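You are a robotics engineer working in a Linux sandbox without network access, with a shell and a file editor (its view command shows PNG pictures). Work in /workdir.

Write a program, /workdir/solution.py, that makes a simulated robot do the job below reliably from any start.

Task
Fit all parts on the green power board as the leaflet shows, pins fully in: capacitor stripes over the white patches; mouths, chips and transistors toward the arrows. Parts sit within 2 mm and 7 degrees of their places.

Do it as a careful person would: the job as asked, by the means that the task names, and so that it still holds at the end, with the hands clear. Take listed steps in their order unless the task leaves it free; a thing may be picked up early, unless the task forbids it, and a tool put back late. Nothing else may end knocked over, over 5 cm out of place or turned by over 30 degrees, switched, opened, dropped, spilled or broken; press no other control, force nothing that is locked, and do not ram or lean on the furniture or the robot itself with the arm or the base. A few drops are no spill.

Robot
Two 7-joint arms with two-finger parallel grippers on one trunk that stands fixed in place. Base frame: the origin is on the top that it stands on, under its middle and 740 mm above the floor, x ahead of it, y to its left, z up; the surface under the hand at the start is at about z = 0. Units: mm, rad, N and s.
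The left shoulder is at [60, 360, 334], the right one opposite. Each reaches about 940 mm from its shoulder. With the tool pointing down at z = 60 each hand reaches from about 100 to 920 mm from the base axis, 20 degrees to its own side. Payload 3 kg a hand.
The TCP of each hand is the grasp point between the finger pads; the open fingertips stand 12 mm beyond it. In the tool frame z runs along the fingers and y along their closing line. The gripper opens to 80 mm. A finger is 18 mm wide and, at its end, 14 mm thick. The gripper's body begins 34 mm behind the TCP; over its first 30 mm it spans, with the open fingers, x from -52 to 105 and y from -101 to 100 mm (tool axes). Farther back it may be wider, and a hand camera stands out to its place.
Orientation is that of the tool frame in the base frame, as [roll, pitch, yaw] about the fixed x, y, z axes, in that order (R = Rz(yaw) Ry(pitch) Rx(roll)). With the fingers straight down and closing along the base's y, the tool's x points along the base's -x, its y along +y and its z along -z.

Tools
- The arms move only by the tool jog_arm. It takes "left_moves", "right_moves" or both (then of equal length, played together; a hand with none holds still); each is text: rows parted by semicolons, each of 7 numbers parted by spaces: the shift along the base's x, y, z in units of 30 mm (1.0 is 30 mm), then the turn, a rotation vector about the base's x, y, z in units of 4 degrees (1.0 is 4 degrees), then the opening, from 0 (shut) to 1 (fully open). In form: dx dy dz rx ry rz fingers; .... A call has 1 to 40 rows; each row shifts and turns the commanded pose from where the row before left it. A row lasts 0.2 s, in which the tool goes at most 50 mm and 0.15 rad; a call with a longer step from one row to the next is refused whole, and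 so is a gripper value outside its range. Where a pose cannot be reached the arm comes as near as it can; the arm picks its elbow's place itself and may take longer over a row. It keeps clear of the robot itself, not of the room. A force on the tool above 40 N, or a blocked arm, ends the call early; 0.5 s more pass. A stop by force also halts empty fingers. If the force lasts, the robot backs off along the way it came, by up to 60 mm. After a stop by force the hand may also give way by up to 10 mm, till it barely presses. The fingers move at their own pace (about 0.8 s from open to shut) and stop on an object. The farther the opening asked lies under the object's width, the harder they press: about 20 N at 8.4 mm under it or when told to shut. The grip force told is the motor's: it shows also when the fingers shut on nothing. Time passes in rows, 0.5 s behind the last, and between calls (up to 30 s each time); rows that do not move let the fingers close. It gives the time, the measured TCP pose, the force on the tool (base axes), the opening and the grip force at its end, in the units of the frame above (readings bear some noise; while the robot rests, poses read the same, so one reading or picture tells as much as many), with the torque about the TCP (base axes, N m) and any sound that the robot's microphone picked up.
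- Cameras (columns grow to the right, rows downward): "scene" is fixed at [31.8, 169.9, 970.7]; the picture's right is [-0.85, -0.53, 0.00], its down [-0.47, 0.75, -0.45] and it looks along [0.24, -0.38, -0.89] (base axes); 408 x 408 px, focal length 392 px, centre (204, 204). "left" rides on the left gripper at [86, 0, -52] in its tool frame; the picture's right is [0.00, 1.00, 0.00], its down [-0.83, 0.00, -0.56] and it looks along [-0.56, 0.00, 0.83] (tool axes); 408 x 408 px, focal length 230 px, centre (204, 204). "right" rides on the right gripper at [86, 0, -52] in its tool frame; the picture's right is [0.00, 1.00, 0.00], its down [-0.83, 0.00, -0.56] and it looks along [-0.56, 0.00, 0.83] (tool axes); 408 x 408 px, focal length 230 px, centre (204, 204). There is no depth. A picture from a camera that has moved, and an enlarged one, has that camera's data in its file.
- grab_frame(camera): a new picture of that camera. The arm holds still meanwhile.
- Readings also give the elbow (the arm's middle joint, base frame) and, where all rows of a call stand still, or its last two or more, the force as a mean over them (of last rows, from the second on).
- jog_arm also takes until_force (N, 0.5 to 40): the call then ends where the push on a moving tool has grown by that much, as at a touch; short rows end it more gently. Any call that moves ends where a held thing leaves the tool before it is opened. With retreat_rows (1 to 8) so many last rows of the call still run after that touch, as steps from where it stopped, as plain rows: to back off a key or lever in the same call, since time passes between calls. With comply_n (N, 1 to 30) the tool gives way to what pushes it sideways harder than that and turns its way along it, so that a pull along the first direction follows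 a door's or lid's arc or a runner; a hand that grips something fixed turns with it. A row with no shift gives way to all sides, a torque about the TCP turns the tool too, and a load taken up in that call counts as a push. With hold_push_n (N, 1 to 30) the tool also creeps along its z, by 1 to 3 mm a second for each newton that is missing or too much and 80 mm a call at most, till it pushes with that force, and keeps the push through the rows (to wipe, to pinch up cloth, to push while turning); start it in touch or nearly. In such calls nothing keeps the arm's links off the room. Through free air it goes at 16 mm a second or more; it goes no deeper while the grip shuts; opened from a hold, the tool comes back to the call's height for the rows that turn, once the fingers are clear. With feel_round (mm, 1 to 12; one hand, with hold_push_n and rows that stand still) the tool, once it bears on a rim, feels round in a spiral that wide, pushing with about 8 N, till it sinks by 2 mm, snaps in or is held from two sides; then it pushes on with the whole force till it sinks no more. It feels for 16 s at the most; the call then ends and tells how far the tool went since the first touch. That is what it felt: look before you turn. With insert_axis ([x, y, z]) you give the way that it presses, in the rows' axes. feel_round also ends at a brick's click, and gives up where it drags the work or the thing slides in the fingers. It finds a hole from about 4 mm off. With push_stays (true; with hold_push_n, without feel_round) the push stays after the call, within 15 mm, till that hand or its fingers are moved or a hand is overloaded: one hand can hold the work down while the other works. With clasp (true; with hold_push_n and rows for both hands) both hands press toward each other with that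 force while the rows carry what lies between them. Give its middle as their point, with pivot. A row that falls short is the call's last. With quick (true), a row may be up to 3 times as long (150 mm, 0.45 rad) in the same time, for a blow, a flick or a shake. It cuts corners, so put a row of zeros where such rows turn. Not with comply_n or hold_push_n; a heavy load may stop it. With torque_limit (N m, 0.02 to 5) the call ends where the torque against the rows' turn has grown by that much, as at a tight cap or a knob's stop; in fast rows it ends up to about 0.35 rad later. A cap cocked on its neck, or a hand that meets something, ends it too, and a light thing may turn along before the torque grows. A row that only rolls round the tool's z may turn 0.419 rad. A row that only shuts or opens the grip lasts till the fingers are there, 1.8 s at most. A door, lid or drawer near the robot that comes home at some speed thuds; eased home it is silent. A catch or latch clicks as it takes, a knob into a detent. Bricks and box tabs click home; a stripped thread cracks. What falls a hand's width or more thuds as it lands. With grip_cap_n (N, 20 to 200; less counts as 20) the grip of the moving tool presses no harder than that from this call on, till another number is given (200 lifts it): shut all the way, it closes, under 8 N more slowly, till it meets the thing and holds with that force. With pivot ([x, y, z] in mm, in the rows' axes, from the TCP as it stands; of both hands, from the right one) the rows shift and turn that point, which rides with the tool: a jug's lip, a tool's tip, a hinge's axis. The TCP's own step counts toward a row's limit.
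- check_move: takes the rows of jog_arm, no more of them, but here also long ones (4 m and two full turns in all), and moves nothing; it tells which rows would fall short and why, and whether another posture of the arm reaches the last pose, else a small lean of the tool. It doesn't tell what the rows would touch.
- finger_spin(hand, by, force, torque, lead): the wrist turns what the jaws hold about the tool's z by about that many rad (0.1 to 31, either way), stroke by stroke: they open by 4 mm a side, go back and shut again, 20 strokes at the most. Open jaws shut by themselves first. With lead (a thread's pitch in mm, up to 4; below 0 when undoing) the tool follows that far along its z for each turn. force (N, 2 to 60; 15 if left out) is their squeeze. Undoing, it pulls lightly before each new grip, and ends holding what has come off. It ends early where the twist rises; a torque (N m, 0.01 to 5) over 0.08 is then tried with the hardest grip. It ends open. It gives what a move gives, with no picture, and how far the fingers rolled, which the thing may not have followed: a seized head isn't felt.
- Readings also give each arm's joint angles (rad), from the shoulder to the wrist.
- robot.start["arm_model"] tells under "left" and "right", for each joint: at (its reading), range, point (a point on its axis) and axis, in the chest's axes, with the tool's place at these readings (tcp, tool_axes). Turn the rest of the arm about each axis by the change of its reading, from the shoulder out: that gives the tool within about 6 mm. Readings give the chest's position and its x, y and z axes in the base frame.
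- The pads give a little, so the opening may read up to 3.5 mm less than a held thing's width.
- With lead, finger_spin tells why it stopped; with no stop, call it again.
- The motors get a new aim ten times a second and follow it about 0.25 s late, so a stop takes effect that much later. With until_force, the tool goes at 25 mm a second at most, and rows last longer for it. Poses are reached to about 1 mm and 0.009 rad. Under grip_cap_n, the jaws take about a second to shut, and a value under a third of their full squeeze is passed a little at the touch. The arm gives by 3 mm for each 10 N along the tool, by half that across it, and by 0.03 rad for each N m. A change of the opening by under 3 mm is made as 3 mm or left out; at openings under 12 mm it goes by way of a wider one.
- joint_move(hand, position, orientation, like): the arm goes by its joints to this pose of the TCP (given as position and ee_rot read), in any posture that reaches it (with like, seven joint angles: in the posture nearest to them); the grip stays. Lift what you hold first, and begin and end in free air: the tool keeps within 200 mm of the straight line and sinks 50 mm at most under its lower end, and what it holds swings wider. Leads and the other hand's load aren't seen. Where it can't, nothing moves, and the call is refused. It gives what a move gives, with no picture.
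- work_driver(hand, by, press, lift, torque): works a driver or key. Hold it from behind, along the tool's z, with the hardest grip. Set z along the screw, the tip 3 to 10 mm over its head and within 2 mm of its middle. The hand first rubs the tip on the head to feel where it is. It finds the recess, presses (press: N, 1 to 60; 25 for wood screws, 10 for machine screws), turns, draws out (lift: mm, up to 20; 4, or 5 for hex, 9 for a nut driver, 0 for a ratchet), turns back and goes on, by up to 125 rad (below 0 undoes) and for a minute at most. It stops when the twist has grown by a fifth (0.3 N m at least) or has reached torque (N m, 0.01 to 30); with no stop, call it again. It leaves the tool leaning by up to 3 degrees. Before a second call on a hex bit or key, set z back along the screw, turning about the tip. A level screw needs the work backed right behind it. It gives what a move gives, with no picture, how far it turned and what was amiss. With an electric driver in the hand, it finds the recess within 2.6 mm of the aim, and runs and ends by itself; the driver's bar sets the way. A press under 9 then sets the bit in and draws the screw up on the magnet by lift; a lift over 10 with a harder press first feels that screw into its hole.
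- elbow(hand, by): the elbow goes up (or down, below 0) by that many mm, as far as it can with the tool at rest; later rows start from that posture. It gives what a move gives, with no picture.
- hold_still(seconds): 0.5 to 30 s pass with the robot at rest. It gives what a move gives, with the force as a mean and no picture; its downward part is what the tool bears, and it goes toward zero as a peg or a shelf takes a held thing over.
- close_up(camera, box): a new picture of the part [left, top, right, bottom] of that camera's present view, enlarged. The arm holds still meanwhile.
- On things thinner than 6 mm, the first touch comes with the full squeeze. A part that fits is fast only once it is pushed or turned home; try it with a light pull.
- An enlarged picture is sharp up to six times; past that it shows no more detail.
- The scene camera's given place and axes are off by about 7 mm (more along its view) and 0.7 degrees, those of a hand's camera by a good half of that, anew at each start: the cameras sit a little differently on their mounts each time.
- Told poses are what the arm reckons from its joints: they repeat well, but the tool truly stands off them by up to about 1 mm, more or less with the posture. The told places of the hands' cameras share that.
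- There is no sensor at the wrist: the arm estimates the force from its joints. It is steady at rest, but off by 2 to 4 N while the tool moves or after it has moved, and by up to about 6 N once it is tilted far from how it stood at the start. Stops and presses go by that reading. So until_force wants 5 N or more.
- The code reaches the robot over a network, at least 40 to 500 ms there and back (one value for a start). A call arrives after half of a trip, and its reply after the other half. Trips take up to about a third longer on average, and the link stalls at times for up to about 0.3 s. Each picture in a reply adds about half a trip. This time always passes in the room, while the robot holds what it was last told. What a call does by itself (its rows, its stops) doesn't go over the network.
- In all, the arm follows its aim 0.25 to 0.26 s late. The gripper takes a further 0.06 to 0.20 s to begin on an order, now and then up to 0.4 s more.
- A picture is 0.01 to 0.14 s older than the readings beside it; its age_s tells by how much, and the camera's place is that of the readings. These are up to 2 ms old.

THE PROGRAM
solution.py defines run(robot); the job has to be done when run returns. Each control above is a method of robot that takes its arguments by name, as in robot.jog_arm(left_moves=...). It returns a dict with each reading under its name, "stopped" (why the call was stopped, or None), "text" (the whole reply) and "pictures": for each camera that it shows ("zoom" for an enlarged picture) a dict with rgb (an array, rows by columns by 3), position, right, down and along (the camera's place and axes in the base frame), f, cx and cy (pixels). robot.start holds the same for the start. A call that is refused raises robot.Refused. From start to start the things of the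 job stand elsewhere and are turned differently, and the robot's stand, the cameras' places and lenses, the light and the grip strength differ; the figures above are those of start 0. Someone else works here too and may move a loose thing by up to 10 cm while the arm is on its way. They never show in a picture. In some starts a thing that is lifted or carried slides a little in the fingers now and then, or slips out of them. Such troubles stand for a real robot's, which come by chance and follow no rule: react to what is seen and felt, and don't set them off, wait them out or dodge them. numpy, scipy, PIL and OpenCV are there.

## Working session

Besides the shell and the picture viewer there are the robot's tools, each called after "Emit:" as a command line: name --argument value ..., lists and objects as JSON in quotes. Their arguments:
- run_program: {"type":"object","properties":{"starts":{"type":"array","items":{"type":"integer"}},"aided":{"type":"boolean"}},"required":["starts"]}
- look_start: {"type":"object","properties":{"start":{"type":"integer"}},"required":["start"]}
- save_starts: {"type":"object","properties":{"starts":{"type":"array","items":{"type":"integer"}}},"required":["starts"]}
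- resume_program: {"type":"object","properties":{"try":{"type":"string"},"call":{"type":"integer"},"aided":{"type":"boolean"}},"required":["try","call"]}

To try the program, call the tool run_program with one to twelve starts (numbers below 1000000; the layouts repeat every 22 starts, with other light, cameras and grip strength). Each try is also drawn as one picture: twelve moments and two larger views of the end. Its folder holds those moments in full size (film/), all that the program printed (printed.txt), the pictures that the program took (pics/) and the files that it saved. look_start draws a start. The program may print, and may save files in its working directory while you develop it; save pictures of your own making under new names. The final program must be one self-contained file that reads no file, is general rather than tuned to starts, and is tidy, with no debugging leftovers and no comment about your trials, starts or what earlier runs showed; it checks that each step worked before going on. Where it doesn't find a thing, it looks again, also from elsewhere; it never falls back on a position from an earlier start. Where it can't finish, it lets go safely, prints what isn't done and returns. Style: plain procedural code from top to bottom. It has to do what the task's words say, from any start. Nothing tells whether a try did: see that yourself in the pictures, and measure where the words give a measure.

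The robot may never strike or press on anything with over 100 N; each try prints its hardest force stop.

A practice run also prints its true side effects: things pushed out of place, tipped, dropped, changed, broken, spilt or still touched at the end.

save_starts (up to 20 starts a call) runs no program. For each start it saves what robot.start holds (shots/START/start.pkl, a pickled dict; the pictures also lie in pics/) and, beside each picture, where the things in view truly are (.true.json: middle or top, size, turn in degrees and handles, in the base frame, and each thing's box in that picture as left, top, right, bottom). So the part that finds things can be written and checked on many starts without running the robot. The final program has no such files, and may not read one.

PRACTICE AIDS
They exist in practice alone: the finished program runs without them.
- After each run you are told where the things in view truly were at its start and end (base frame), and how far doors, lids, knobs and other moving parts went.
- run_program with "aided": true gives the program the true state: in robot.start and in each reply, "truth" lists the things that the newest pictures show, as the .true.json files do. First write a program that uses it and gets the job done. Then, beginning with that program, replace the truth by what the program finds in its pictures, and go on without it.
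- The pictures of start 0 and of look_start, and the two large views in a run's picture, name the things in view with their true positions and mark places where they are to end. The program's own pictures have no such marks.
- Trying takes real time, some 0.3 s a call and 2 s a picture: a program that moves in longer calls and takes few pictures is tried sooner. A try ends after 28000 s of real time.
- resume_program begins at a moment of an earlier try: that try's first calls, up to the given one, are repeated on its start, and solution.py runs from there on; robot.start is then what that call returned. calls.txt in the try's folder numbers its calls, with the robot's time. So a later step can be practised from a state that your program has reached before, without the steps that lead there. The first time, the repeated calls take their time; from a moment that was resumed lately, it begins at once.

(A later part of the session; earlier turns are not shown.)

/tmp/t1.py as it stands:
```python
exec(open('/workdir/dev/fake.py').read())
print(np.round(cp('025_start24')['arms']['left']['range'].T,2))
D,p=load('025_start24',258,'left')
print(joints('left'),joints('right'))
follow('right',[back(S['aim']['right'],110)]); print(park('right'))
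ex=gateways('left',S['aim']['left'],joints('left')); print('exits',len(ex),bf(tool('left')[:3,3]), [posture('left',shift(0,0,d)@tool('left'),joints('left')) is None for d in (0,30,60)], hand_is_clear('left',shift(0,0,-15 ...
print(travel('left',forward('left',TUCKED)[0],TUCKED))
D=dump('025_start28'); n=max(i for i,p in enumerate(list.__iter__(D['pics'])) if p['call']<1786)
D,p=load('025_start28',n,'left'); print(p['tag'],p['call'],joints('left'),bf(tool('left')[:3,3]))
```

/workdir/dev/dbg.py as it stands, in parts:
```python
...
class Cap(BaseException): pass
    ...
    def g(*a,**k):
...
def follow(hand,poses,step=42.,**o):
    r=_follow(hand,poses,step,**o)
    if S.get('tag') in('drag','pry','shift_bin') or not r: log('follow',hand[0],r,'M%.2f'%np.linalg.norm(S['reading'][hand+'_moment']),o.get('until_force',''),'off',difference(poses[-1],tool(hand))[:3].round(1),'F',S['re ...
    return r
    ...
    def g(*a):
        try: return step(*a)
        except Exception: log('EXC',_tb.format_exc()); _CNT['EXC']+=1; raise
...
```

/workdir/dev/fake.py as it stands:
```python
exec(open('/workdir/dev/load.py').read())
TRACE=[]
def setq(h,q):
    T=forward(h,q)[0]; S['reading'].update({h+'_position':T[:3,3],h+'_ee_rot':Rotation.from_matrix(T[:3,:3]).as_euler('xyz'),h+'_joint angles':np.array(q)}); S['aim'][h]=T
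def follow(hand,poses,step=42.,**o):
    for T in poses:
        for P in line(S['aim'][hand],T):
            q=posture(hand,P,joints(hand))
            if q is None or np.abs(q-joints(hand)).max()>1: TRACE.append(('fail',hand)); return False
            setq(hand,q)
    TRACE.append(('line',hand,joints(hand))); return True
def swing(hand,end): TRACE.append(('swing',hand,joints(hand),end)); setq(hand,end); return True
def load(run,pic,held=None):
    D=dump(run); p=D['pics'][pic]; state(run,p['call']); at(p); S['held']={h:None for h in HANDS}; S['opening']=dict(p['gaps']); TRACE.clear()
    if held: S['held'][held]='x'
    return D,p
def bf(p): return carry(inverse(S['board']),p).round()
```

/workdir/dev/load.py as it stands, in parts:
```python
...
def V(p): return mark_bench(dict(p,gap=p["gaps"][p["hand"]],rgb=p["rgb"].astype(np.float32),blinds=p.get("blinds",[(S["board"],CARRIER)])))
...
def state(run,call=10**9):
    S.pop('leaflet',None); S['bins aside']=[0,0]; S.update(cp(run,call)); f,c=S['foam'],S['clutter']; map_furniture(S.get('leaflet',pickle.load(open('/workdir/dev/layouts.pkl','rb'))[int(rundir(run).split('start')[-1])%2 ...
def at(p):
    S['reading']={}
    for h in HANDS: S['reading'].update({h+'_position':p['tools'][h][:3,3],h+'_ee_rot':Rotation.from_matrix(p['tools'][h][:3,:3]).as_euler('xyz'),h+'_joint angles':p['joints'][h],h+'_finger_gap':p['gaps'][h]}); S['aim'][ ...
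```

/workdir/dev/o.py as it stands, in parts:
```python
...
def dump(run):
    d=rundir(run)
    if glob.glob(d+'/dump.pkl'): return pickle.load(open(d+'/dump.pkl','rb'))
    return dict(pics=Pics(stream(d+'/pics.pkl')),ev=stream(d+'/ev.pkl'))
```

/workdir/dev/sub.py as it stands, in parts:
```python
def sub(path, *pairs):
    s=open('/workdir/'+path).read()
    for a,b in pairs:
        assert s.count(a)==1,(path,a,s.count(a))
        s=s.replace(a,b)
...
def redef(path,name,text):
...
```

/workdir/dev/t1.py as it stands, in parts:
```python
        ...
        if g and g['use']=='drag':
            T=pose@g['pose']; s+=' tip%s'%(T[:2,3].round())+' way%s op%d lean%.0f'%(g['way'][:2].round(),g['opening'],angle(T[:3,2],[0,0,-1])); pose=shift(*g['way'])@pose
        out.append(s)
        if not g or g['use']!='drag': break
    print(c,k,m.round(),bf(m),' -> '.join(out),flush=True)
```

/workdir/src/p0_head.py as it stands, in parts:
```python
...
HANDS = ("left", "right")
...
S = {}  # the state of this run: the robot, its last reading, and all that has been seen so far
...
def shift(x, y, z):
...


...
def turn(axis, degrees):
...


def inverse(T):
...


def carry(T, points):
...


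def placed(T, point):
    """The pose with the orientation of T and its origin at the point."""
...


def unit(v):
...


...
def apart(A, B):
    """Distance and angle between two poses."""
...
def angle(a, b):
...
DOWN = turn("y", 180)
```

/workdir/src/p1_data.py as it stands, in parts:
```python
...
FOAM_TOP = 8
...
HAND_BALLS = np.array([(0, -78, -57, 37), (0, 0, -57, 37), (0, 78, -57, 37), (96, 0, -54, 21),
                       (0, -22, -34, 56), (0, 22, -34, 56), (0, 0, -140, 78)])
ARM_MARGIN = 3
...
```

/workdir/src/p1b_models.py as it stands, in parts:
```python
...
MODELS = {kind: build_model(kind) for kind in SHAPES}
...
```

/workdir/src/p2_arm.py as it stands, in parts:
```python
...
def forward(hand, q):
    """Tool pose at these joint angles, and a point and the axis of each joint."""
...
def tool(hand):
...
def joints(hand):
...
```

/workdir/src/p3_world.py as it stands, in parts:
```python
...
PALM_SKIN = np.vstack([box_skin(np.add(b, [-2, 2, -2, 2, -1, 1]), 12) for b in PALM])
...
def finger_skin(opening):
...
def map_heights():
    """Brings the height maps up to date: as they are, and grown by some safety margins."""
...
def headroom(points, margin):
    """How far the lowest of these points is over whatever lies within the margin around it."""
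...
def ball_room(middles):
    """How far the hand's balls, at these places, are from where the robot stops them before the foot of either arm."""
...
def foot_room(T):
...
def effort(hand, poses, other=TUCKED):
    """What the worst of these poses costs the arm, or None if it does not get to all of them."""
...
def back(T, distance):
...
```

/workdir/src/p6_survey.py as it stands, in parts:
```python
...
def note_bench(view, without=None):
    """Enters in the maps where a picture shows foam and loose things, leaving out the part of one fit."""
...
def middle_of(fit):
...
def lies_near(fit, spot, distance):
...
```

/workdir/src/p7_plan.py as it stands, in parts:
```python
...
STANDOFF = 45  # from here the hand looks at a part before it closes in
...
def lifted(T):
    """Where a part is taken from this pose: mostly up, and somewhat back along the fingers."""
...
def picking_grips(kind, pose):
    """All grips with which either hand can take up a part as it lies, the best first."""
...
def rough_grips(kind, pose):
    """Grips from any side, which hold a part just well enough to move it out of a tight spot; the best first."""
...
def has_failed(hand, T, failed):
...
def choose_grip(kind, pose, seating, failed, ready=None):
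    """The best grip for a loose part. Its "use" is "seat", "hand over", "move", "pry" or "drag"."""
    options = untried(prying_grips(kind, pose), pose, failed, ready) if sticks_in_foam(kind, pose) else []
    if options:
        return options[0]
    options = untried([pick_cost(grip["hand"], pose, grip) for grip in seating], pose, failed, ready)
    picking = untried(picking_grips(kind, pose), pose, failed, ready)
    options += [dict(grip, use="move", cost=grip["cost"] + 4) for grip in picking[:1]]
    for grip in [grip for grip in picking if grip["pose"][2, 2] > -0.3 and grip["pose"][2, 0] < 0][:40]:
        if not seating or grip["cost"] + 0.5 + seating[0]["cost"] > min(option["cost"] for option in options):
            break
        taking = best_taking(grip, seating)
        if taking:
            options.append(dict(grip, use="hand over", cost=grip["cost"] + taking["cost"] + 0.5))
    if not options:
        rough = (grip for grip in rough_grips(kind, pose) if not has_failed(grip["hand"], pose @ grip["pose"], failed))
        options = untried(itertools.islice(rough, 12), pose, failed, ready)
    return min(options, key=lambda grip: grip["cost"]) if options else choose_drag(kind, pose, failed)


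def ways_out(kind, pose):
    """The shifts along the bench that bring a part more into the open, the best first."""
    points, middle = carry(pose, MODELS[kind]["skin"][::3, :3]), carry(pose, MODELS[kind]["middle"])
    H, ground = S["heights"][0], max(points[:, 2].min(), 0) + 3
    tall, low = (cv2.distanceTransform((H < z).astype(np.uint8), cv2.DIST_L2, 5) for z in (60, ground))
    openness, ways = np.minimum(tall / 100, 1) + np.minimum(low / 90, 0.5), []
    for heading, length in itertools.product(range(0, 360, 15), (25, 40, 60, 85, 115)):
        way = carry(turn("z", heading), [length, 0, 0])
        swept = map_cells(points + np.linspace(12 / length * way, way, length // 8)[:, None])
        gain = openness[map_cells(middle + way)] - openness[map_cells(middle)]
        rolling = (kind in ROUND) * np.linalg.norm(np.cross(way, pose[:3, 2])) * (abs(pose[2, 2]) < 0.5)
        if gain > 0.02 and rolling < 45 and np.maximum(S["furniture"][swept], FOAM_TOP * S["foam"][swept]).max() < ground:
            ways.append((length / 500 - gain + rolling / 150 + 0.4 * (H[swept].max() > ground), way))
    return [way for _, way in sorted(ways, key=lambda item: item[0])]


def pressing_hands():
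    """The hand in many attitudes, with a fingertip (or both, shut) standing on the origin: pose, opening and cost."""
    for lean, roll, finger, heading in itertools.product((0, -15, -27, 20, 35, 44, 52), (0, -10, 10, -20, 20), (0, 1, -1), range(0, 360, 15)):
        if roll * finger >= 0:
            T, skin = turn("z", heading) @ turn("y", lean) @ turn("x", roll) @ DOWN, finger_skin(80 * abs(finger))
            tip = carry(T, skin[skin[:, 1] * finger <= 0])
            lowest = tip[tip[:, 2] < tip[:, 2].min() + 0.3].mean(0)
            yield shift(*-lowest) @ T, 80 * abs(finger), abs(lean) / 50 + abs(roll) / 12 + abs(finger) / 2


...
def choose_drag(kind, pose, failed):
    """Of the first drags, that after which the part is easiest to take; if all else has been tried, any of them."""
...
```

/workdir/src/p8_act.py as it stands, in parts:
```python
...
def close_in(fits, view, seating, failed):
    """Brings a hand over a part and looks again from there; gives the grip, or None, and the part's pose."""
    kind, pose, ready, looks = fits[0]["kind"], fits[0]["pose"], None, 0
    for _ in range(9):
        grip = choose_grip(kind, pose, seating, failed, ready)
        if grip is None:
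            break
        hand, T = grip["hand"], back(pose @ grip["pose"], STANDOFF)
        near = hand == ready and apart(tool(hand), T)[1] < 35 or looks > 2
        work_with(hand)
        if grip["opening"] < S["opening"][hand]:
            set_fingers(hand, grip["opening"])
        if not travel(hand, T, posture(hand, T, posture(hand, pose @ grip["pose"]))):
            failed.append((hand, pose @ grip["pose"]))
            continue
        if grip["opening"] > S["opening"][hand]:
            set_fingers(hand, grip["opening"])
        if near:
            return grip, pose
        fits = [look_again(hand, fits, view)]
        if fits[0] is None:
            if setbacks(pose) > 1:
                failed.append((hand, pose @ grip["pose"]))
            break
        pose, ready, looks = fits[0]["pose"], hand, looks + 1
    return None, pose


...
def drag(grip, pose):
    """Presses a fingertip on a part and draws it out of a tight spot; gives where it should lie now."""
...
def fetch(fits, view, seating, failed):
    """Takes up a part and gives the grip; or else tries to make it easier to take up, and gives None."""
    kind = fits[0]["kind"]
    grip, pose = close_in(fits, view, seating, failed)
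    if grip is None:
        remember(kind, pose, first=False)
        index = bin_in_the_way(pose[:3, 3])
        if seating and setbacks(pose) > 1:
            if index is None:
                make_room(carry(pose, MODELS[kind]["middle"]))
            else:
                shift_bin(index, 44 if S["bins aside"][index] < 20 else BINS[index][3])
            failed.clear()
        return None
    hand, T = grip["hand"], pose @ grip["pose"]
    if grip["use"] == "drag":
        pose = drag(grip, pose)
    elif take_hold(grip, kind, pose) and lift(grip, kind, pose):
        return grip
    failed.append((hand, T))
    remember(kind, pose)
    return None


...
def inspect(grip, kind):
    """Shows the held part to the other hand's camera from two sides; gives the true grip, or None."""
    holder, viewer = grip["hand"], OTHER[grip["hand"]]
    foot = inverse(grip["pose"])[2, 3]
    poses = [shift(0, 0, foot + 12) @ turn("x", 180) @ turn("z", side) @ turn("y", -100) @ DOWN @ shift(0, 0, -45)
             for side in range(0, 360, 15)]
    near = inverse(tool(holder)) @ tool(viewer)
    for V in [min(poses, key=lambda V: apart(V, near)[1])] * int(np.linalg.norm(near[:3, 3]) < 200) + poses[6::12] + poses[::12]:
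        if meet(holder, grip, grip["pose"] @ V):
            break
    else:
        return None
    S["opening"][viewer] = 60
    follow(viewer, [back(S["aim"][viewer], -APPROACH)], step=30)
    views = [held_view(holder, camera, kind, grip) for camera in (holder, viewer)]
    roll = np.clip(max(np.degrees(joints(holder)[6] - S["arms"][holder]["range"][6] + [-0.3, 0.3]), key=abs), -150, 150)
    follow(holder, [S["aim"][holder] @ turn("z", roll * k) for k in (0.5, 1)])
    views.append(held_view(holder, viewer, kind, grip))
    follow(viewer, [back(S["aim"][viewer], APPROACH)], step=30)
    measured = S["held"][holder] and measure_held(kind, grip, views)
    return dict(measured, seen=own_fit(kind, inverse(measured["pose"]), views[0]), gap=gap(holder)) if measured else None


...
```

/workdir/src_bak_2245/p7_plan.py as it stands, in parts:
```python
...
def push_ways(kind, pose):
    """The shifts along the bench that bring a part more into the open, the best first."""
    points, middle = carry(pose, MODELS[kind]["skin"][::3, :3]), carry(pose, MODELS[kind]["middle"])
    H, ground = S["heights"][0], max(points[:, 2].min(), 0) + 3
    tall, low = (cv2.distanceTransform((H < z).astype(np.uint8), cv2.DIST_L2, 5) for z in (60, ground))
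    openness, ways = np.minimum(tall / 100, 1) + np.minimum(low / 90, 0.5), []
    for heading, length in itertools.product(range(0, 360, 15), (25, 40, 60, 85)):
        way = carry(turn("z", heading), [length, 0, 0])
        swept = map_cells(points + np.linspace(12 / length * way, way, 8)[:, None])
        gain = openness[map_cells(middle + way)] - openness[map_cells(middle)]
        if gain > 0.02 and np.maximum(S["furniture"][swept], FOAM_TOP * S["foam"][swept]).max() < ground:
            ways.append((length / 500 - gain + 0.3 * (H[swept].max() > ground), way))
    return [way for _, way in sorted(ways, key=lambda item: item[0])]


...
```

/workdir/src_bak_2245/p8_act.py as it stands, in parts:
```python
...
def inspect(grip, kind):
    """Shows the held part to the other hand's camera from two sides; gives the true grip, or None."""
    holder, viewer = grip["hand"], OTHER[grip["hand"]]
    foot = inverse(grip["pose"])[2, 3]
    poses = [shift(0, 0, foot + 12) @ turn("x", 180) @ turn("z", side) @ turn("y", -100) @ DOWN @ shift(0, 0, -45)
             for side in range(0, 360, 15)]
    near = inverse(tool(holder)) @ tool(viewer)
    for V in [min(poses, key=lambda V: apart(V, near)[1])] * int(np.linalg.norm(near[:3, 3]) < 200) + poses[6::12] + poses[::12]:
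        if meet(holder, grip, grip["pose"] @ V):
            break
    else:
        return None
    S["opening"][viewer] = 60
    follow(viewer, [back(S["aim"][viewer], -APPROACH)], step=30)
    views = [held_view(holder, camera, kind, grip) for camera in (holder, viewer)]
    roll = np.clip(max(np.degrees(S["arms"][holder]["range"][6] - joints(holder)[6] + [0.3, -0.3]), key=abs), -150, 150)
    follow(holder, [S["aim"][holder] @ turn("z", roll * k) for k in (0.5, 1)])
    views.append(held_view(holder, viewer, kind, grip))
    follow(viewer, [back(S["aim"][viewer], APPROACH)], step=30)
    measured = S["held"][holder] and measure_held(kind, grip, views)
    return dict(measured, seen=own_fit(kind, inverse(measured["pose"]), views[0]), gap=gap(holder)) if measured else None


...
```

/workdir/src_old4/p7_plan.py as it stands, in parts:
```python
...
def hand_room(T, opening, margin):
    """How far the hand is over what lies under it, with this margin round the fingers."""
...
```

```bash
cd /workdir; cp -r src src_bak_2330; cat > /tmp/e1.py <<'E'
exec(open('/workdir/dev/sub.py').read())
P='src/p7_plan.py'
redef(P,'pressing_hands','''
def fingertips():
    """The hand in many attitudes, with a fingertip (or both, shut) on the origin: pose, opening, and points of that tip."""
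    attitudes = itertools.product((0, -15, -27, 20, 40, 46, 52), (0, -10, 10, -20, 20), (0, 1, -1), range(0, 360, 15))
    for lean, roll, finger, heading in sorted(attitudes, key=lambda a: abs(a[0]) + abs(a[1]) + 10 * abs(a[2])):
        if roll * finger >= 0:
            T, skin = turn("z", heading) @ turn("y", lean) @ turn("x", roll) @ DOWN, finger_skin(80 * abs(finger))
            tip = carry(T, np.resize(skin[skin[:, 1] * finger <= 0], skin.shape))
            lowest = tip[tip[:, 2] < tip[:, 2].min() + 0.3].mean(0)
            yield shift(*-lowest) @ T, 80 * abs(finger), tip - lowest


def starts_behind(tips, points, along):
    """Where the tips can stand just behind a part, at best with a flat side across its middle: numbers, places, cost."""
    middle = [*(points.min(0) + points.max(0))[:2] / 2, FOAM_TOP * (points[:, 2].min() > FOAM_TOP / 2) + 1.6]
    across, low = np.cross([0, 0, 1], along), tips[..., 2] < np.ptp(points[:, 2])
    depth, side = np.where(low, tips @ along, -99), tips @ across
    face = depth > depth.max(1, keepdims=True) - 2.5
    left, right = np.where(face, side, 99).min(1), np.where(face, side, -99).max(1)
    behind, flat = depth.max(1) + ((middle - points) @ along).max() + 4, np.flatnonzero(right - left > 10)
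    choices = [(flat, aside, 0) for aside in ((left + right) / 2, left + 5, right - 5, left + 2, right - 2)]
    for off in (0, 4, 8, 12):
        if off < np.ptp(points @ across) / 2:
            choices += [(np.arange(len(tips)), aside, 2 + off / 2) for aside in (left - off, right + off)]
    for numbers, aside, cost in choices:
        yield numbers, middle - np.outer(behind, along) - np.outer(aside, across), cost


def starts_on_top(tips, points, along):
    """Where the tips can stand on a part, to take it along by friction: numbers, places, cost."""
    top = points[points[:, 2] > points[:, 2].max() - 1.5]
    for cost, degrees in enumerate((180, 120, 240, 60, 300, 0)):
        rim = top[np.argmax(top @ carry(turn("z", degrees), along))]
        yield np.arange(len(tips)), np.tile([*(0.6 * rim + 0.4 * top.mean(0))[:2], top[:, 2].max() - 3], (len(tips), 1)), cost / 2
''')
redef(P,'drags','''
def shoves(kind, pose, failed, find_starts):
    """For each way out of a tight spot, if there is one: how a fingertip can move the part along it."""
    points = carry(pose, MODELS[kind]["skin"][:, :3])
    poses, openings, tips = map(np.array, zip(*fingertips()))
    skins = np.array([carry(T, np.vstack([finger_skin(opening)[::7], PALM_SKIN[::9]])) for T, opening in zip(poses, openings)])
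    balls = np.array([carry(T, HAND_BALLS[:, :3]) for T in poses])
    hands = sorted(HANDS, key=lambda hand: np.linalg.norm(S["arms"][hand]["point"][0] - pose[:3, 3]))

    def options(way):
        stroke = way + 5 * unit(way)
        for clear, starts, cost in find_starts(tips, points, unit(way)):
            for k in (1, 0, 0.5):
                clear = clear[ball_room(balls[clear] + (starts[clear] + k * stroke)[:, None]) > ARM_MARGIN]
                clear = clear[headroom(skins[clear] + (starts[clear] + k * stroke)[:, None], 1) > 1]
            for i, hand in itertools.product(clear[:30], hands):
                T = shift(*starts[i]) @ poses[i]
                path = [T, back(T, STANDOFF)] + [shift(*k * stroke) @ T for k in (0.2, 0.4, 0.7, 1)] + [lifted(shift(*stroke) @ T)]
                if not has_failed(hand, T, failed) and min(hand_room(P, openings[i], 1) for P in path) > 1:
                    work = effort(hand, path)
                    if work is not None:
                        yield dict(pose=inverse(pose) @ T, hand=hand, use="shove", way=way, stroke=stroke, width=0,
                                   opening=openings[i], cost=cost + work, on_top=find_starts is starts_on_top)

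    return filter(None, (next(options(way), None) for way in ways_out(kind, pose)))
''')
redef(P,'choose_drag','''
def choose_shove(kind, pose, failed):
    """Of the first shoves, that after which the part is easiest to take; if all else has been tried, any of them."""
    stuck, options = sum(apart(pose, other)[0] < 8 for other in S["setbacks"]) > 2, []
    for find_starts in (starts_behind, starts_on_top):
        for option in itertools.islice(shoves(kind, pose, failed, find_starts), 10):
            there = shift(*option["way"]) @ pose
            grip = next(itertools.chain(picking_grips(kind, there), rough_grips(kind, there)), None)
            if grip or stuck:
                options.append(dict(option, cost=option["cost"] / 2 + (grip["cost"] if grip else 99) + 20 * option["on_top"]))
        if any(option["cost"] < 99 for option in options):
            break
    return min(options, key=lambda option: option["cost"], default=None)
''')
sub(P,('choose_drag(kind, pose, failed)\n','choose_shove(kind, pose, failed)\n'),('"pry" or "drag"','"pry" or "shove"'),('(25, 40, 60, 85, 115)','(25, 40, 60, 85)'))
A='src/p8_act.py'
redef(A,'drag','''
def shove(grip, pose):
    """Sets a fingertip down behind or on a part and moves it out of a tight spot; gives where it should lie now."""
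    hand, T = grip["hand"], pose @ grip["pose"]
    ready = follow(hand, [shift(0, 0, 8 * grip["on_top"]) @ T], step=5, until_force=9)
    if ready and grip["on_top"]:
        follow(hand, [T], step=1, until_force=6)
        T = placed(T, [*T[:2, 3], tool(hand)[2, 3] - 1.5])
    if ready:
        follow(hand, [T, shift(*grip["stroke"]) @ T], step=4, until_force=14)
        pose = shift(*(0.3 if grip["on_top"] else 0.7) * (tool(hand) - T)[:2, 3], 0) @ pose
    T = shift(*[0, 0, 2] - 2 * unit(grip["way"])) @ S["aim"][hand]
    follow(hand, [T, lifted(T)], step=10)
    return pose
''')
sub(A,('''    if grip["use"] == "drag":
        pose = drag(grip, pose)''','''    if grip["use"] == "shove":
        pose = shove(grip, pose)'''),
('< 35 or looks > 2\n','< 35 or looks > 2 or grip["use"] == "shove" and not grip["on_top"]\n'),
('''    roll = np.clip(max(np.degrees(joints(holder)[6] - S["arms"][holder]["range"][6] + [-0.3, 0.3]), key=abs), -150, 150)
''','''    roll = np.clip(max(np.degrees(S["arms"][holder]["range"][6] - joints(holder)[6] + [0.3, -0.3]), key=abs), -150, 150)
    roll *= np.sign(forward(holder, joints(holder))[2][6] @ tool(holder)[:3, 2])
'''))
E
python3 /tmp/e1.py; sed -i "s/'drag'/'shove'/g" dev/dbg.py dev/t1.py; ./build.sh; cat dev/load.py; cat dev/cov.py | head -40
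```

```text
import glob as _g,time
exec(open('/workdir/dev/o.py').read())
for _f in sorted(_g.glob('/workdir/src/p*.py')): exec(compile(open(_f).read(),_f,'exec'))
SILK=np.ones(3); S['bins aside']=[0,0]
NAMES={'blue relay':'relay','yellow film capacitor':'film capacitor','large transformer':'transformer','red control card':'control card'}
def V(p): return mark_bench(dict(p,gap=p["gaps"][p["hand"]],rgb=p["rgb"].astype(np.float32),blinds=p.get("blinds",[(S["board"],CARRIER)])))
def world(D):
    S.update(D['S']); S['fitted']=[]; S['seen']=[]; map_furniture(); [note_bench(V(p)) for p in D['pics'] if p['tag']=='survey']; map_heights()
def overlay(fit,view,size=300,rad=32,draw=True,gam=.75):
    m=MODELS[fit['kind']]; view=shifted(view,fit['wobble']); c=carry(fit['pose'],m['middle']); px=project(view,c); s=size/2/(view['f']*rad/np.linalg.norm(c-view['camera'][:3,3]))
    A=np.array([[s,0,size/2-s*px[0]],[0,s,size/2-s*px[1]]]); im=cv2.warpAffine(view['rgb'],A,(size,size),flags=cv2.INTER_CUBIC); im=(255*(np.clip(im,0,255)/255)**gam).astype(np.uint8)
    if draw:
      for me,col in ((measure_edges,(0,255,255)),(measure_pins,(255,0,255))):
        r=me(m,fit['pose'],view,.6)
        for p,e,o in zip(project(view,r[:,:3])@A[:,:2].T+A[:,2],r[:,7],r[:,6]):
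            cv2.circle(im,(int(p[0]*16),int(p[1]*16)),12,col if e>.25 and abs(o)<.4 else (255,60,0),-1,cv2.LINE_AA,4)
      cv2.putText(im,'%.0f c%.2f e%.2f p%.2f'%(fit['score'],fit['colours'],fit['edges'],fit['pins']),(2,12),0,.42,(255,255,255))
    return im
def desc(f):
    T=f['pose']; return '%-16s %s tilt %.0f sc %.0f c%.2f e%.2f p%.2f'%(f['kind'],carry(T,MODELS[f['kind']]['middle']-[0,0,2.2]).round(1),angle(T[:3,2],[0,0,1]),f['score'],f['colours'],f['edges'],f['pins'])
def state(run,call=10**9):
    S.pop('leaflet',None); S['bins aside']=[0,0]; S.update(cp(run,call)); f,c=S['foam'],S['clutter']; map_furniture(S.get('leaflet',pickle.load(open('/workdir/dev/layouts.pkl','rb'))[int(rundir(run).split('start')[-1])%22]['leaflet']),5); S.update(foam=f,clutter=c); map_heights()
def at(p):
    S['reading']={}
    for h in HANDS: S['reading'].update({h+'_position':p['tools'][h][:3,3],h+'_ee_rot':Rotation.from_matrix(p['tools'][h][:3,:3]).as_euler('xyz'),h+'_joint angles':p['joints'][h],h+'_finger_gap':p['gaps'][h]}); S['aim'][h]=p['tools'][h]
exec(open('/workdir/dev/fake.py').read())
cv2.setNumThreads(1)
C=pickle.load(open('/workdir/dev/cov.pkl','rb')); KINDS=[p[0] for p in PLACES]; _cur=[None]
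def setup(n,i):
    """layout n; part i of its list is the target, earlier kinds are gone"""
    if _cur[0]!=n:
        st=pickle.loads(zlib.decompress(C[n]['state'])); S.clear(); S['bins aside']=[0,0]; S.update(st); map_furniture(C[n]['leaflet'],5); _cur[:]=n,st['clutter'],st['foam']
    parts=C[n]['parts']; me=parts[i]; foot=np.zeros(MAP_SIZE,np.float32)
    for p in parts: draw_part(foot,p['kind'],shift(0,0,5)@p['pose'])
    S['foam']=_cur[2].copy(); S['clutter']=np.minimum(_cur[1],CLUTTER)*(grown(foot,12)==0); foot[:]=0
    i_,j_=map_cells(middle_of(me)); m=np.zeros(MAP_SIZE,np.uint8); cv2.circle(m,(int(j_),int(i_)),90,1,-1); m[:900-370,:560+200]=0; S['clutter'][m>0]=0
    rest=[p for p in parts if p is not me and KINDS.index(p['kind'])>=KINDS.index(me['kind'])]
    for p in rest: draw_part(foot,p['kind'],shift(0,0,5)@p['pose'])
    S['clutter'][grown(foot,2)>0]=TALLEST; S['seen']=[dict(p,rival=False) for p in rest]; number=KINDS.index(me['kind']); S['fitted']=list(range(number)); map_heights()
    S['reading']={}; S['opening']={h:40 for h in HANDS}
    for h in HANDS: setq(h,TUCKED); S['reading'][h+'_finger_gap']=40
    return me['kind'],me['pose'],number
def say(g): return g and '%s %s%s c%.1f'%(g['hand'][0],g['use'],'R'*bool(g.get('rough')),g['cost'])
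if __name__=='__main__' and len(sys.argv)>1 and sys.argv[1] in '01':
    for n in range(int(sys.argv[1]),22,2):
        res=[]; t=time.process_time(); cache={}
        for i in range(len(C[n]['parts'])):
            k,pose,number=setup(n,i); cache.setdefault(number,None); seat=cache[number]=cache[number] or seating_grips(number)
            g=choose_grip(k,pose,seat,[])
            if not g or g['use'] not in('seat','hand over'): res.append('%d:%s%s %s'%(i,k[:7],middle_of(dict(kind=k,pose=pose))[:2].round().astype(int).tolist(),say(g)))
        print(n,'%.0fs'%(time.process_time()-t),' | '.join(res),flush=True)
```

```bash
cd /workdir; export OMP_NUM_THREADS=1; sed -i "s/    print(c,k/    print(c,k/; s/s+=' tip/s+=' top'*g['on_top']+' tip/" dev/t1.py; (python3 dev/cov.py 0 > /tmp/c0.txt 2>&1 &) ; python3 dev/cov.py 1 > /tmp/c1.txt 2>&1; sleep 20; cat /tmp/c0.txt /tmp/c1.txt | sort -n
```

```text
0 61s 0:relay[505, 41] l moveR c4.1 | 3:fuse ho[495, -490] r moveR c3.8 | 4:orange [221, -330] l moveR c6.4 | 6:drum in[538, -575] r moveR c3.4 | 7:drum in[184, -428] r shove c7.6 | 9:small c[181, -216] l moveR c4.2 | 11:small c[415, 65] r move c4.3 | 12:control[121, -458] r shove c9.6 | 15:large c[520, -99] l move c4.3 | 18:heat si[3, 44] l shove c21.4
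1 55s 6:drum in[309, -517] r moveR c4.2 | 7:drum in[384, -443] r moveR c3.3 | 8:small c[531, -350] r move c4.5 | 9:small c[566, 256] l shove c20.2 | 10:small c[492, 76] r moveR c3.9 | 11:small c[643, 230] None | 13:transfo[267, -443] l pryR c0.1 | 14:ring ch[546, 204] l moveR c2.4
2 46s 1:film ca[142, -245] l shove c6.1 | 4:orange [177, -162] l move c4.1 | 5:green t[488, -146] r moveR c6.3 | 8:small c[234, -546] r move c5.5 | 9:small c[84, 53] r move c5.3 | 11:small c[184, 277] r moveR c6.8 | 12:control[441, -209] l moveR c3.2 | 17:heat si[508, 58] l move c4.8 | 18:heat si[208, -328] r shove c6.9
3 35s 1:film ca[570, 29] r moveR c5.6 | 4:orange [404, -321] r move c5.6 | 5:green t[344, 181] r moveR c3.2 | 6:drum in[156, -474] r moveR c9.1 | 7:drum in[259, -643] r move c4.4 | 13:transfo[195, -352] l moveR c6.2
4 55s 0:relay[446, 174] l pryR c-3.1 | 2:film ca[495, 243] r moveR c9.8 | 3:fuse ho[264, -494] r pryR c-1.3 | 7:drum in[604, -394] r moveR c4.0 | 8:small c[480, -561] r shove c4.8 | 9:small c[133, 227] r move c7.8 | 17:heat si[178, -280] l move c6.6 | 18:heat si[512, -71] r moveR c4.2
5 26s 1:film ca[422, -528] r move c4.2 | 2:film ca[163, -266] l move c7.4 | 3:fuse ho[488, -608] r moveR c5.1 | 4:orange [135, -927] r move c4.1 | 5:green t[276, -229] l pryR c-2.3 | 6:drum in[288, -989] r move c4.2 | 7:drum in[490, -709] r move c4.6 | 9:small c[473, -572] r move c4.2 | 10:small c[345, -21] l moveR c4.7 | 11:small c[406, -323] l pryR c-2.5 | 14:ring ch[285, -338] l pryR c-2.1 | 16:large c[142, -734] r move c4.2
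6 37s 2:film ca[496, 87] l moveR c10.2 | 4:orange [536, -387] r move c5.0 | 6:drum in[510, -403] r moveR c5.0 | 7:drum in[495, -654] r move c5.8 | 12:control[426, -288] l moveR c5.7 | 13:transfo[212, -489] r move c5.9 | 16:large c[523, -236] l moveR c6.8 | 17:heat si[168, -176] l move c4.4 | 18:heat si[51, -283] None
7 37s 3:fuse ho[484, -345] r moveR c5.3 | 4:orange [519, -459] r moveR c6.2 | 5:green t[90, 97] l moveR c4.2 | 11:small c[496, -46] l move c4.4 | 12:control[186, -592] r moveR c4.7 | 13:transfo[142, -479] r move c9.8 | 15:large c[147, 228] r move c6.2 | 17:heat si[234, 31] l moveR c4.2 | 18:heat si[203, -181] l move c4.1
8 45s 1:film ca[210, -118] l moveR c4.8 | 4:orange [172, -264] l moveR c6.6 | 6:drum in[594, -515] r shove c5.4 | 9:small c[502, 88] l moveR c5.3 | 11:small c[572, 13] r moveR c5.3 | 15:large c[228, -278] l move c4.3 | 16:large c[447, -523] r pryR c-2.5 | 18:heat si[338, -406] None
9 75s 0:relay[141, 462] l move c8.9 | 2:film ca[509, 126] l moveR c4.4 | 3:fuse ho[316, -106] l moveR c4.9 | 4:orange [623, -176] None | 5:green t[125, 228] r move c5.8 | 10:small c[207, 338] r move c6.2 | 11:small c[511, 498] l shove c8.4 | 12:control[547, -217] l moveR c6.2 | 15:large c[546, 319] r move c5.2 | 17:heat si[211, 113] r moveR c9.8
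10 44s 0:relay[381, -61] l pryR c-2.4 | 1:film ca[155, -228] l shove c4.2 | 2:film ca[435, -188] r move c4.3 | 3:fuse ho[412, -338] r moveR c5.6 | 4:orange [396, -502] r pryR c-2.0 | 6:drum in[292, -387] r moveR c6.4 | 7:drum in[517, -505] r move c4.4 | 9:small c[521, 46] l move c4.6 | 10:small c[508, -272] r move c4.7 | 12:control[82, -499] r shove c8.0 | 13:transfo[182, -410] r move c8.7 | 15:large c[177, -190] l move c5.2 | 16:large c[187, -235] l move c6.0 | 17:heat si[293, -371] l move c5.1 | 18:heat si[132, 72] r move c4.1
11 44s 4:orange [198, -351] l shove c22.0 | 6:drum in[221, -373] l moveR c5.6 | 12:control[584, -463] r moveR c5.3 | 16:large c[473, -384] r move c4.5 | 17:heat si[114, -466] r moveR c9.3 | 18:heat si[487, -274] l moveR c4.9
12 79s 2:film ca[452, 16] l move c5.4 | 5:green t[203, 263] r move c5.3 | 6:drum in[514, -295] r move c4.2 | 7:drum in[81, -233] r shove c7.4 | 10:small c[497, 333] r shove c4.7 | 12:control[213, 33] r moveR c6.5 | 15:large c[569, 265] l shove c24.5 | 17:heat si[503, -107] r moveR c3.8
13 44s 2:film ca[148, 226] r move c5.4 | 5:green t[266, 171] r pryR c-2.3 | 6:drum in[502, -162] l moveR c3.1 | 7:drum in[522, -337] r move c4.8 | 8:small c[420, -25] l move c5.0 | 10:small c[62, 138] l moveR c5.2 | 12:control[338, -203] l moveR c2.6 | 13:transfo[260, -207] l pryR c-1.0 | 16:large c[578, -51] r shove c20.9 | 17:heat si[228, -356] l move c5.7
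14 46s 4:orange [344, -407] r moveR c11.1 | 6:drum in[319, -425] r pryR c-0.8 | 10:small c[151, -179] l move c4.4 | 12:control[120, -457] r shove c9.0 | 13:transfo[451, -636] r pryR c-1.7 | 16:large c[518, -585] r shove c2.4
15 29s 1:film ca[527, 187] l move c4.2 | 4:orange [385, -474] r moveR c6.8 | 5:green t[513, 130] l move c5.7 | 10:small c[521, 49] l moveR c3.0 | 12:control[195, -379] l moveR c6.7 | 16:heat si[518, -194] l moveR c5.7
16 34s 2:film ca[214, 383] r move c6.3 | 3:fuse ho[257, -155] l pryR c-2.4 | 11:small c[301, 319] r pryR c-2.9 | 17:heat si[249, 658] None | 18:heat si[310, 580] None
17 69s 0:relay[609, 326] l shove c22.3 | 2:film ca[557, 343] l shove c5.7 | 3:fuse ho[456, -87] l shove c1.5 | 6:drum in[442, 15] r moveR c4.9 | 8:small c[527, 214] l moveR c5.2 | 10:small c[262, 205] r moveR c4.1 | 12:control[552, -190] l moveR c6.5 | 15:large c[374, 218] r shove c0.2
18 40s 1:film ca[577, 252] l shove c21.0 | 2:film ca[486, 147] l moveR c2.8 | 4:orange [280, -204] l moveR c4.2 | 7:drum in[217, -470] r move c6.3 | 8:small c[485, -174] l move c4.7 | 14:ring ch[225, 144] r pryR c-2.0 | 17:heat si[321, 481] l moveR c4.8
19 54s 2:film ca[458, -159] l move c4.2 | 3:fuse ho[481, -228] r shove c4.5 | 4:orange [81, -460] r shove c7.4 | 6:drum in[466, -249] l moveR c4.9 | 7:drum in[154, -573] r move c5.8 | 10:small c[484, 11] l move c4.8 | 11:small c[228, 231] r moveR c6.8 | 12:control[139, -218] l moveR c7.9 | 13:transfo[41, -195] l move c7.4
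21 34s 1:film ca[450, 18] l moveR c3.5 | 2:film ca[335, 359] r moveR c3.9 | 6:drum in[449, -168] l move c5.2 | 7:drum in[447, -131] l moveR c5.0 | 10:small c[483, 244] r moveR c4.8 | 11:small c[69, 146] r moveR c4.3 | 12:control[391, -452] r move c5.7 | 15:large c[-38, 125] r moveR c6.7 | 16:large c[402, 556] l moveR c7.2 | 18:heat si[260, 480] None
```

```bash
cd /workdir; export OMP_NUM_THREADS=1; cat > dev/t14.py <<'E'
exec(open('/workdir/dev/fake.py').read())
cv2.setNumThreads(1)
def say(g): return g and '%s %s%s c%.1f'%(g['hand'][0],g['use'],'R'*bool(g.get('rough')),g['cost'])
for a in sys.argv[1:]:
    run,call=a.split(':'); run=run if '_' in run else sorted(glob.glob('/workdir/runs/*_start'+run))[-1].split('/')[-1]; call=int(call); D=dump(run)
    e=min([e for e in D['ev'] if e[0]=='examine' and e[2]],key=lambda e:abs(e[4]-call)); state(run,e[3]); p=D['pics'][e[7]-1]; at(p); fit=e[2][0][0]; kind,pose=fit['kind'],fit['pose']; S['held']={h:None for h in HANDS}; S['opening']={h:40 for h in HANDS}
    S['seen']=[f for f in S['seen'] if not lies_near(f,middle_of(fit),12)]; note_bench(V(p),fit); map_heights(); S['setbacks']=[]
    out=[]
    for step in range(4):
        t=time.process_time(); g=choose_grip(kind,pose,[],[]); m=middle_of(dict(kind=kind,pose=pose)); s='%s (%.0fs)'%(say(g),time.process_time()-t)
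        if g and g['use']=='shove':
            T=pose@g['pose']; s+=' top'*g['on_top']+' tip%s'%(T[:2,3].round())+' way%s op%d lean%.0f foot%.0f'%(g['way'][:2].round(),g['opening'],angle(T[:3,2],[0,0,-1]),foot_room(T)); pose=shift(*g['way'])@pose
        out.append(s)
        if not g or g['use']!='shove': break
    print(a,kind,middle_of(fit).round(),' -> '.join(out),flush=True)
E
ls runs/032_start0; cat dev/o.py | head -30; python3 dev/t14.py 032_start0:114 032_start0:61; python3 dev/t10.py 032_start0:61 2>&1 | tail -1
```

```text
calls.txt
cp192.pkl
ev.pkl
film
film.png
log.txt
pics
pics.pkl
printed.txt
solution.py
import pickle,sys,glob,zlib,numpy as np,cv2
np.set_printoptions(precision=2,suppress=True,linewidth=170)
def show(im,n='a'): cv2.imwrite(f'/workdir/v/{n}.png',np.clip(im,0,255).astype(np.uint8)[...,::-1] if im.ndim==3 else np.clip(im,0,255).astype(np.uint8))
def mont(ims,cols,n='a'):
    ims=list(ims)
    while len(ims)%cols: ims.append(ims[0]*0)
    show(np.vstack([np.hstack(ims[i:i+cols]) for i in range(0,len(ims),cols)]),n)
def stream(path):
    out=[]
    with open(path,'rb') as f:
        while True:
            try: out.append(pickle.load(f))
            except Exception: return out
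class Pics(list):
    def __getitem__(s,i):
        p=list.__getitem__(s,i); return dict(p,rgb=cv2.imdecode(p['rgb'],1))
def rundir(run): return glob.glob(f'/workdir/runs/{run}')[0] if glob.glob(f'/workdir/runs/{run}') else glob.glob(f'/workdir/runs/{run}*')[0]
def cps(run): return sorted(int(f.split('/cp')[-1][:-4]) for f in glob.glob(rundir(run)+'/cp*.pkl'))
def cp(run,call=10**9): return pickle.loads(zlib.decompress(open(rundir(run)+'/cp%d.pkl'%max([c for c in cps(run) if c<=call] or cps(run)[:1]),'rb').read()))
def dump(run):
    d=rundir(run)
    if glob.glob(d+'/dump.pkl'): return pickle.load(open(d+'/dump.pkl','rb'))
    return dict(pics=Pics(stream(d+'/pics.pkl')),ev=stream(d+'/ev.pkl'))
032_start0:114 heat sink [ 179. -344.    6.] l shove c7.5 (6s) tip[ 212. -330.] way[-22.  82.] op80 lean18 foot12 -> l move c6.6 (0s)
032_start0:61 heat sink [ 179. -349.    6.] l shove c13.0 (5s) tip[ 211. -335.] way[-22.  82.] op80 lean18 foot12 -> l moveR c8.0 (1s)
ValueError: min() iterable argument is empty
```

```bash
cd /workdir; grep -v -E "own_fit|locate|follow . True" runs/032_start4/log.txt | cut -c1-200 | tail -62; grep -l "forearm" runs/032_start*/log.txt; grep -h -B3 -A3 "forearm" runs/032_start*/log.txt | cut -c1-220
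```

```text
  58  162    follow l False M0.16  off [0.  0.5 0.3] F [-0.7, -1.9, -0.2] 
  58  162   move_away <heat si 177 -280 7 t90 s459 c1.00 e0.56 p0.00> -> False  p18-19 
  61  167    examine <heat si 177 -281 6 t90 s500 c1.00 e1.00 p0.00> -> [[4 <heat si 191 -269 7 t91 s479 c1.00 e0.79 p0.92>] pic20]  p20-20 
  68  188    look_again -> <heat si 192 -269 6 t90 s884 c1.00 e0.70 p0.88>  p21-21 
  71  195    take_hold -> True g0.0/33.0 N43  
  73  199      REFUSED joint_move right [451. -43. 149.] it found no way there; nothing moved
  75  206      REFUSED joint_move right [547.  14. 211.] it found no way there; nothing moved
  76  211      follow r False M0.37  off [11.  14.4 -9.3] F [2.7, 0.7, 1.6]  row 19 (row 19: joint 5, 6 at its end (1 is at the shoulder); short by 6
  77  213      REFUSED joint_move right [579.  82. 173.] it found no way there; nothing moved
  78  219     travel right (459 -2 60) -> False   
  78  219      REFUSED joint_move right [583.   4. 210.] it found no way there; nothing moved
  80  225      REFUSED joint_move right [ 453. -152.  119.] it found no way there; nothing moved
  86  241    put_down -> None   
  86  241   move_away <heat si 177 -281 6 t90 s500 c1.00 e1.00 p0.00> -> True  p20-21 
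  86  241  clear_narrows -> None  p18-21 cpu15
  86  241  ===== 8 small capacitor
  86  241  seating_grips 8 -> [1298 {l seat w16 c0.2 0.0 -0.0 15.0 sl0 cl30}]   
  91  253  examine <small c 479 -562 8 t91 s92 c0.80 e0.18 p0.27> -> [[4 <small c 480 -561 8 t90 s144 c0.88 e0.47 p0.72>] pic22] T:d2 dz-0 t90 p22-22 
  91  253  choose_grip -> {r drag w0+80 c5.5 19.1 18.6 -31.8 sl79 cl-170}   cpu23
  96  288  look_again -> <small c 480 -561 8 t93 s283 c0.84 e0.43 p0.75> T:d2 dz0 t90 p23-23 
  96  288  choose_grip -> {r drag w0+0 c5.3 21.6 -3.0 5.0 sl96 cl169}   cpu23
 101  320  look_again -> <small c 480 -562 8 t91 s248 c0.80 e0.33 p0.77> T:d3 dz-0 t90 p24-24 
 101  320  choose_grip -> {r drag w0+80 c5.2 19.6 28.7 45.8 sl91 cl179}   cpu22
 108  357   follow r False M0.30 6 off [0.4 0.  4.4] F [1.9, -1.5, 1.9] 
 110  363  drag (478 -549 8) -> (447 -557 8)   
 115  369  examine <small c 449 -569 8 t91 s500 c1.00 e1.00 p0.00> -> [[4 <small c 467 -566 8 t90 s158 c0.88 e0.52 p0.67>] pic25] T:d3 dz0 t90 p25-25 
 115  369  choose_grip -> {r moveR w28+7 c8.6 0.6 -13.7 11.9 sl94 cl89}   
 120  383  look_again -> <small c 466 -565 8 t91 s310 c0.82 e0.53 p0.64> T:d2 dz-0 t90 p26-26 
 120  383  choose_grip -> {r moveR w28+7 c8.7 1.2 -13.9 11.8 sl94 cl91}   
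 124  394  take_hold -> True g0.0/25.8 N43  
 126  398    STOP jog_arm put_down stopped in row 1 (right hand): the held thing left the tool; the commanded pose is now the measured one [230. 360. 438.] [ 454. -565.   76.]
 126  398    LOST put_down {'left': None, 'right': 'small capacitor'} [ 454. -565.   76.]
 126  398    follow r False M0.39  off [  0.2  -0.  -23.2] F [2.1, -1.3, -2.0] 
 126  398   travel right (440 -79 67) -> False   
 127  402   follow r False M0.35 7 off [-0.4 -0.2 13.1] F [2.3, -0.7, 2.9] 
 128  404  put_down -> None   
 131  408  scan (454 -565 76) -> None  p27-27 
 133  412  scan_board -> None  p28-28 cpu9
 135  425  examine <small c 466 -569 8 t90 s148 c0.89 e0.50 p0.45> -> [[4 <small c 466 -568 8 t91 s168 c0.87 e0.55 p0.80>] pic29] T:d2 dz-0 t90 p29-29 
 135  425  choose_grip -> {r hand over w16+10 c1.4 -2.3 -8.7 -1.6 sl100 cl75}   
 139  436  look_again -> <small c 465 -569 8 t93 s332 c0.86 e0.59 p0.75> T:d2 dz0 t90 p30-30 
 139  436  choose_grip -> {r hand over w16+10 c1.4 -1.9 -7.1 -1.3 sl100 cl75}   
 142  443  take_hold -> True g0.0/14.5 N43  
 150  457   measure_held [pic31 pic32] -> {r hand over w16+10 c1.4 -1.3 -7.6 -1.2 sl97 cl81}   
 153  464   take_hold -> True g15.0/14.5 N43  
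 155  467  hand_over -> {l seat w16 c0.3 -0.0 -0.0 25.0 sl0 cl-30} g15.0/23.5 N43 p31-32 
 161  478   STOP jog_arm inspect stopped in row 20 (left hand): the held thing left the tool; the commanded pose is now the measured one [410. 116. 158.] [411.  59. 185.]
 161  478   LOST inspect {'left': 'small capacitor', 'right': None} [410. 116. 158.]
 161  478   SOUND heard: thud
 161  478   follow l False M0.45  off [ 0.2  0.2 -0.4] F [2.8, 0.4, -0.8] 
 163  481  inspect -> None g0.0/60.5 N33 p33-35 
 166  487  scan (410 116 158) -> None  p36-36 
 168  492  scan_board -> None  p37-37 cpu9
 170  504  examine <small c 285 198 16 t90 s107 c0.78 e0.49 p0.00> -> [[4 <small c 286 196 16 t90 s130 c0.84 e0.41 p0.60>] pic38] T:d4 dz-0 t90 p38-38 
 170  504  choose_grip -> {r hand over w16+10 c1.4 8.8 2.3 -1.6 sl100 cl-165}   
 174  517  look_again -> <small c 285 197 16 t93 s290 c0.90 e0.53 p0.61> T:d3 dz0 t90 p39-39 
 174  517  choose_grip -> {r hand over w16+10 c1.5 -6.9 -0.1 -1.2 sl100 cl-0}   
 178  526  take_hold -> True g0.0/14.5 N43  
 186  544   measure_held [pic40 pic41] -> {r hand over w16+10 c1.5 -7.3 1.3 -0.4 sl97 cl-10}   
 189  551   take_hold -> True g14.8/14.5 N43  
 189  551  CAP
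 189  551  END [] {'calibrate': 2, 'examine': 6, 'look_again': 7, 'take_hold': 7, 'STOP': 3, 'LOST': 3, 'move_away': 2, 'travel': 2, 'put_down': 2, 'clear_narrows': 1, 'seating_grips': 1, 'choose_grip
runs/032_start9/log.txt
 138  416   measure_held [pic31 pic32] -> {l hand over w16+10 c1.6 -5.4 0.1 -0.0 sl92 cl-1}   
 141  421   take_hold -> True g15.0/15.0 N24  
 143  424  hand_over -> {r seat w16 c0.3 0.0 -0.0 25.0 sl0 cl-150} g24.0/15.0 N23 p31-32 
 150  438   STOP jog_arm inspect stopped in row 1 (right hand): the arm was blocked (forearm on something outside); the commanded pose is now t [ 409. -124.  171.] [ 408. -187.  164.]
 150  438   follow r False M0.49  off [-0.4 -0.8 -1.6] F [1.1, 1.5, -1.4] 
 152  440   measure_held [pic33 pic34 pic35] -> {r seat w16 c0.3 0.4 0.2 24.9 sl1 cl-161}   
 152  440   own_fit -> <small c -1 0 12 t180 s123 c0.72 e0.72 p0.00>   
```

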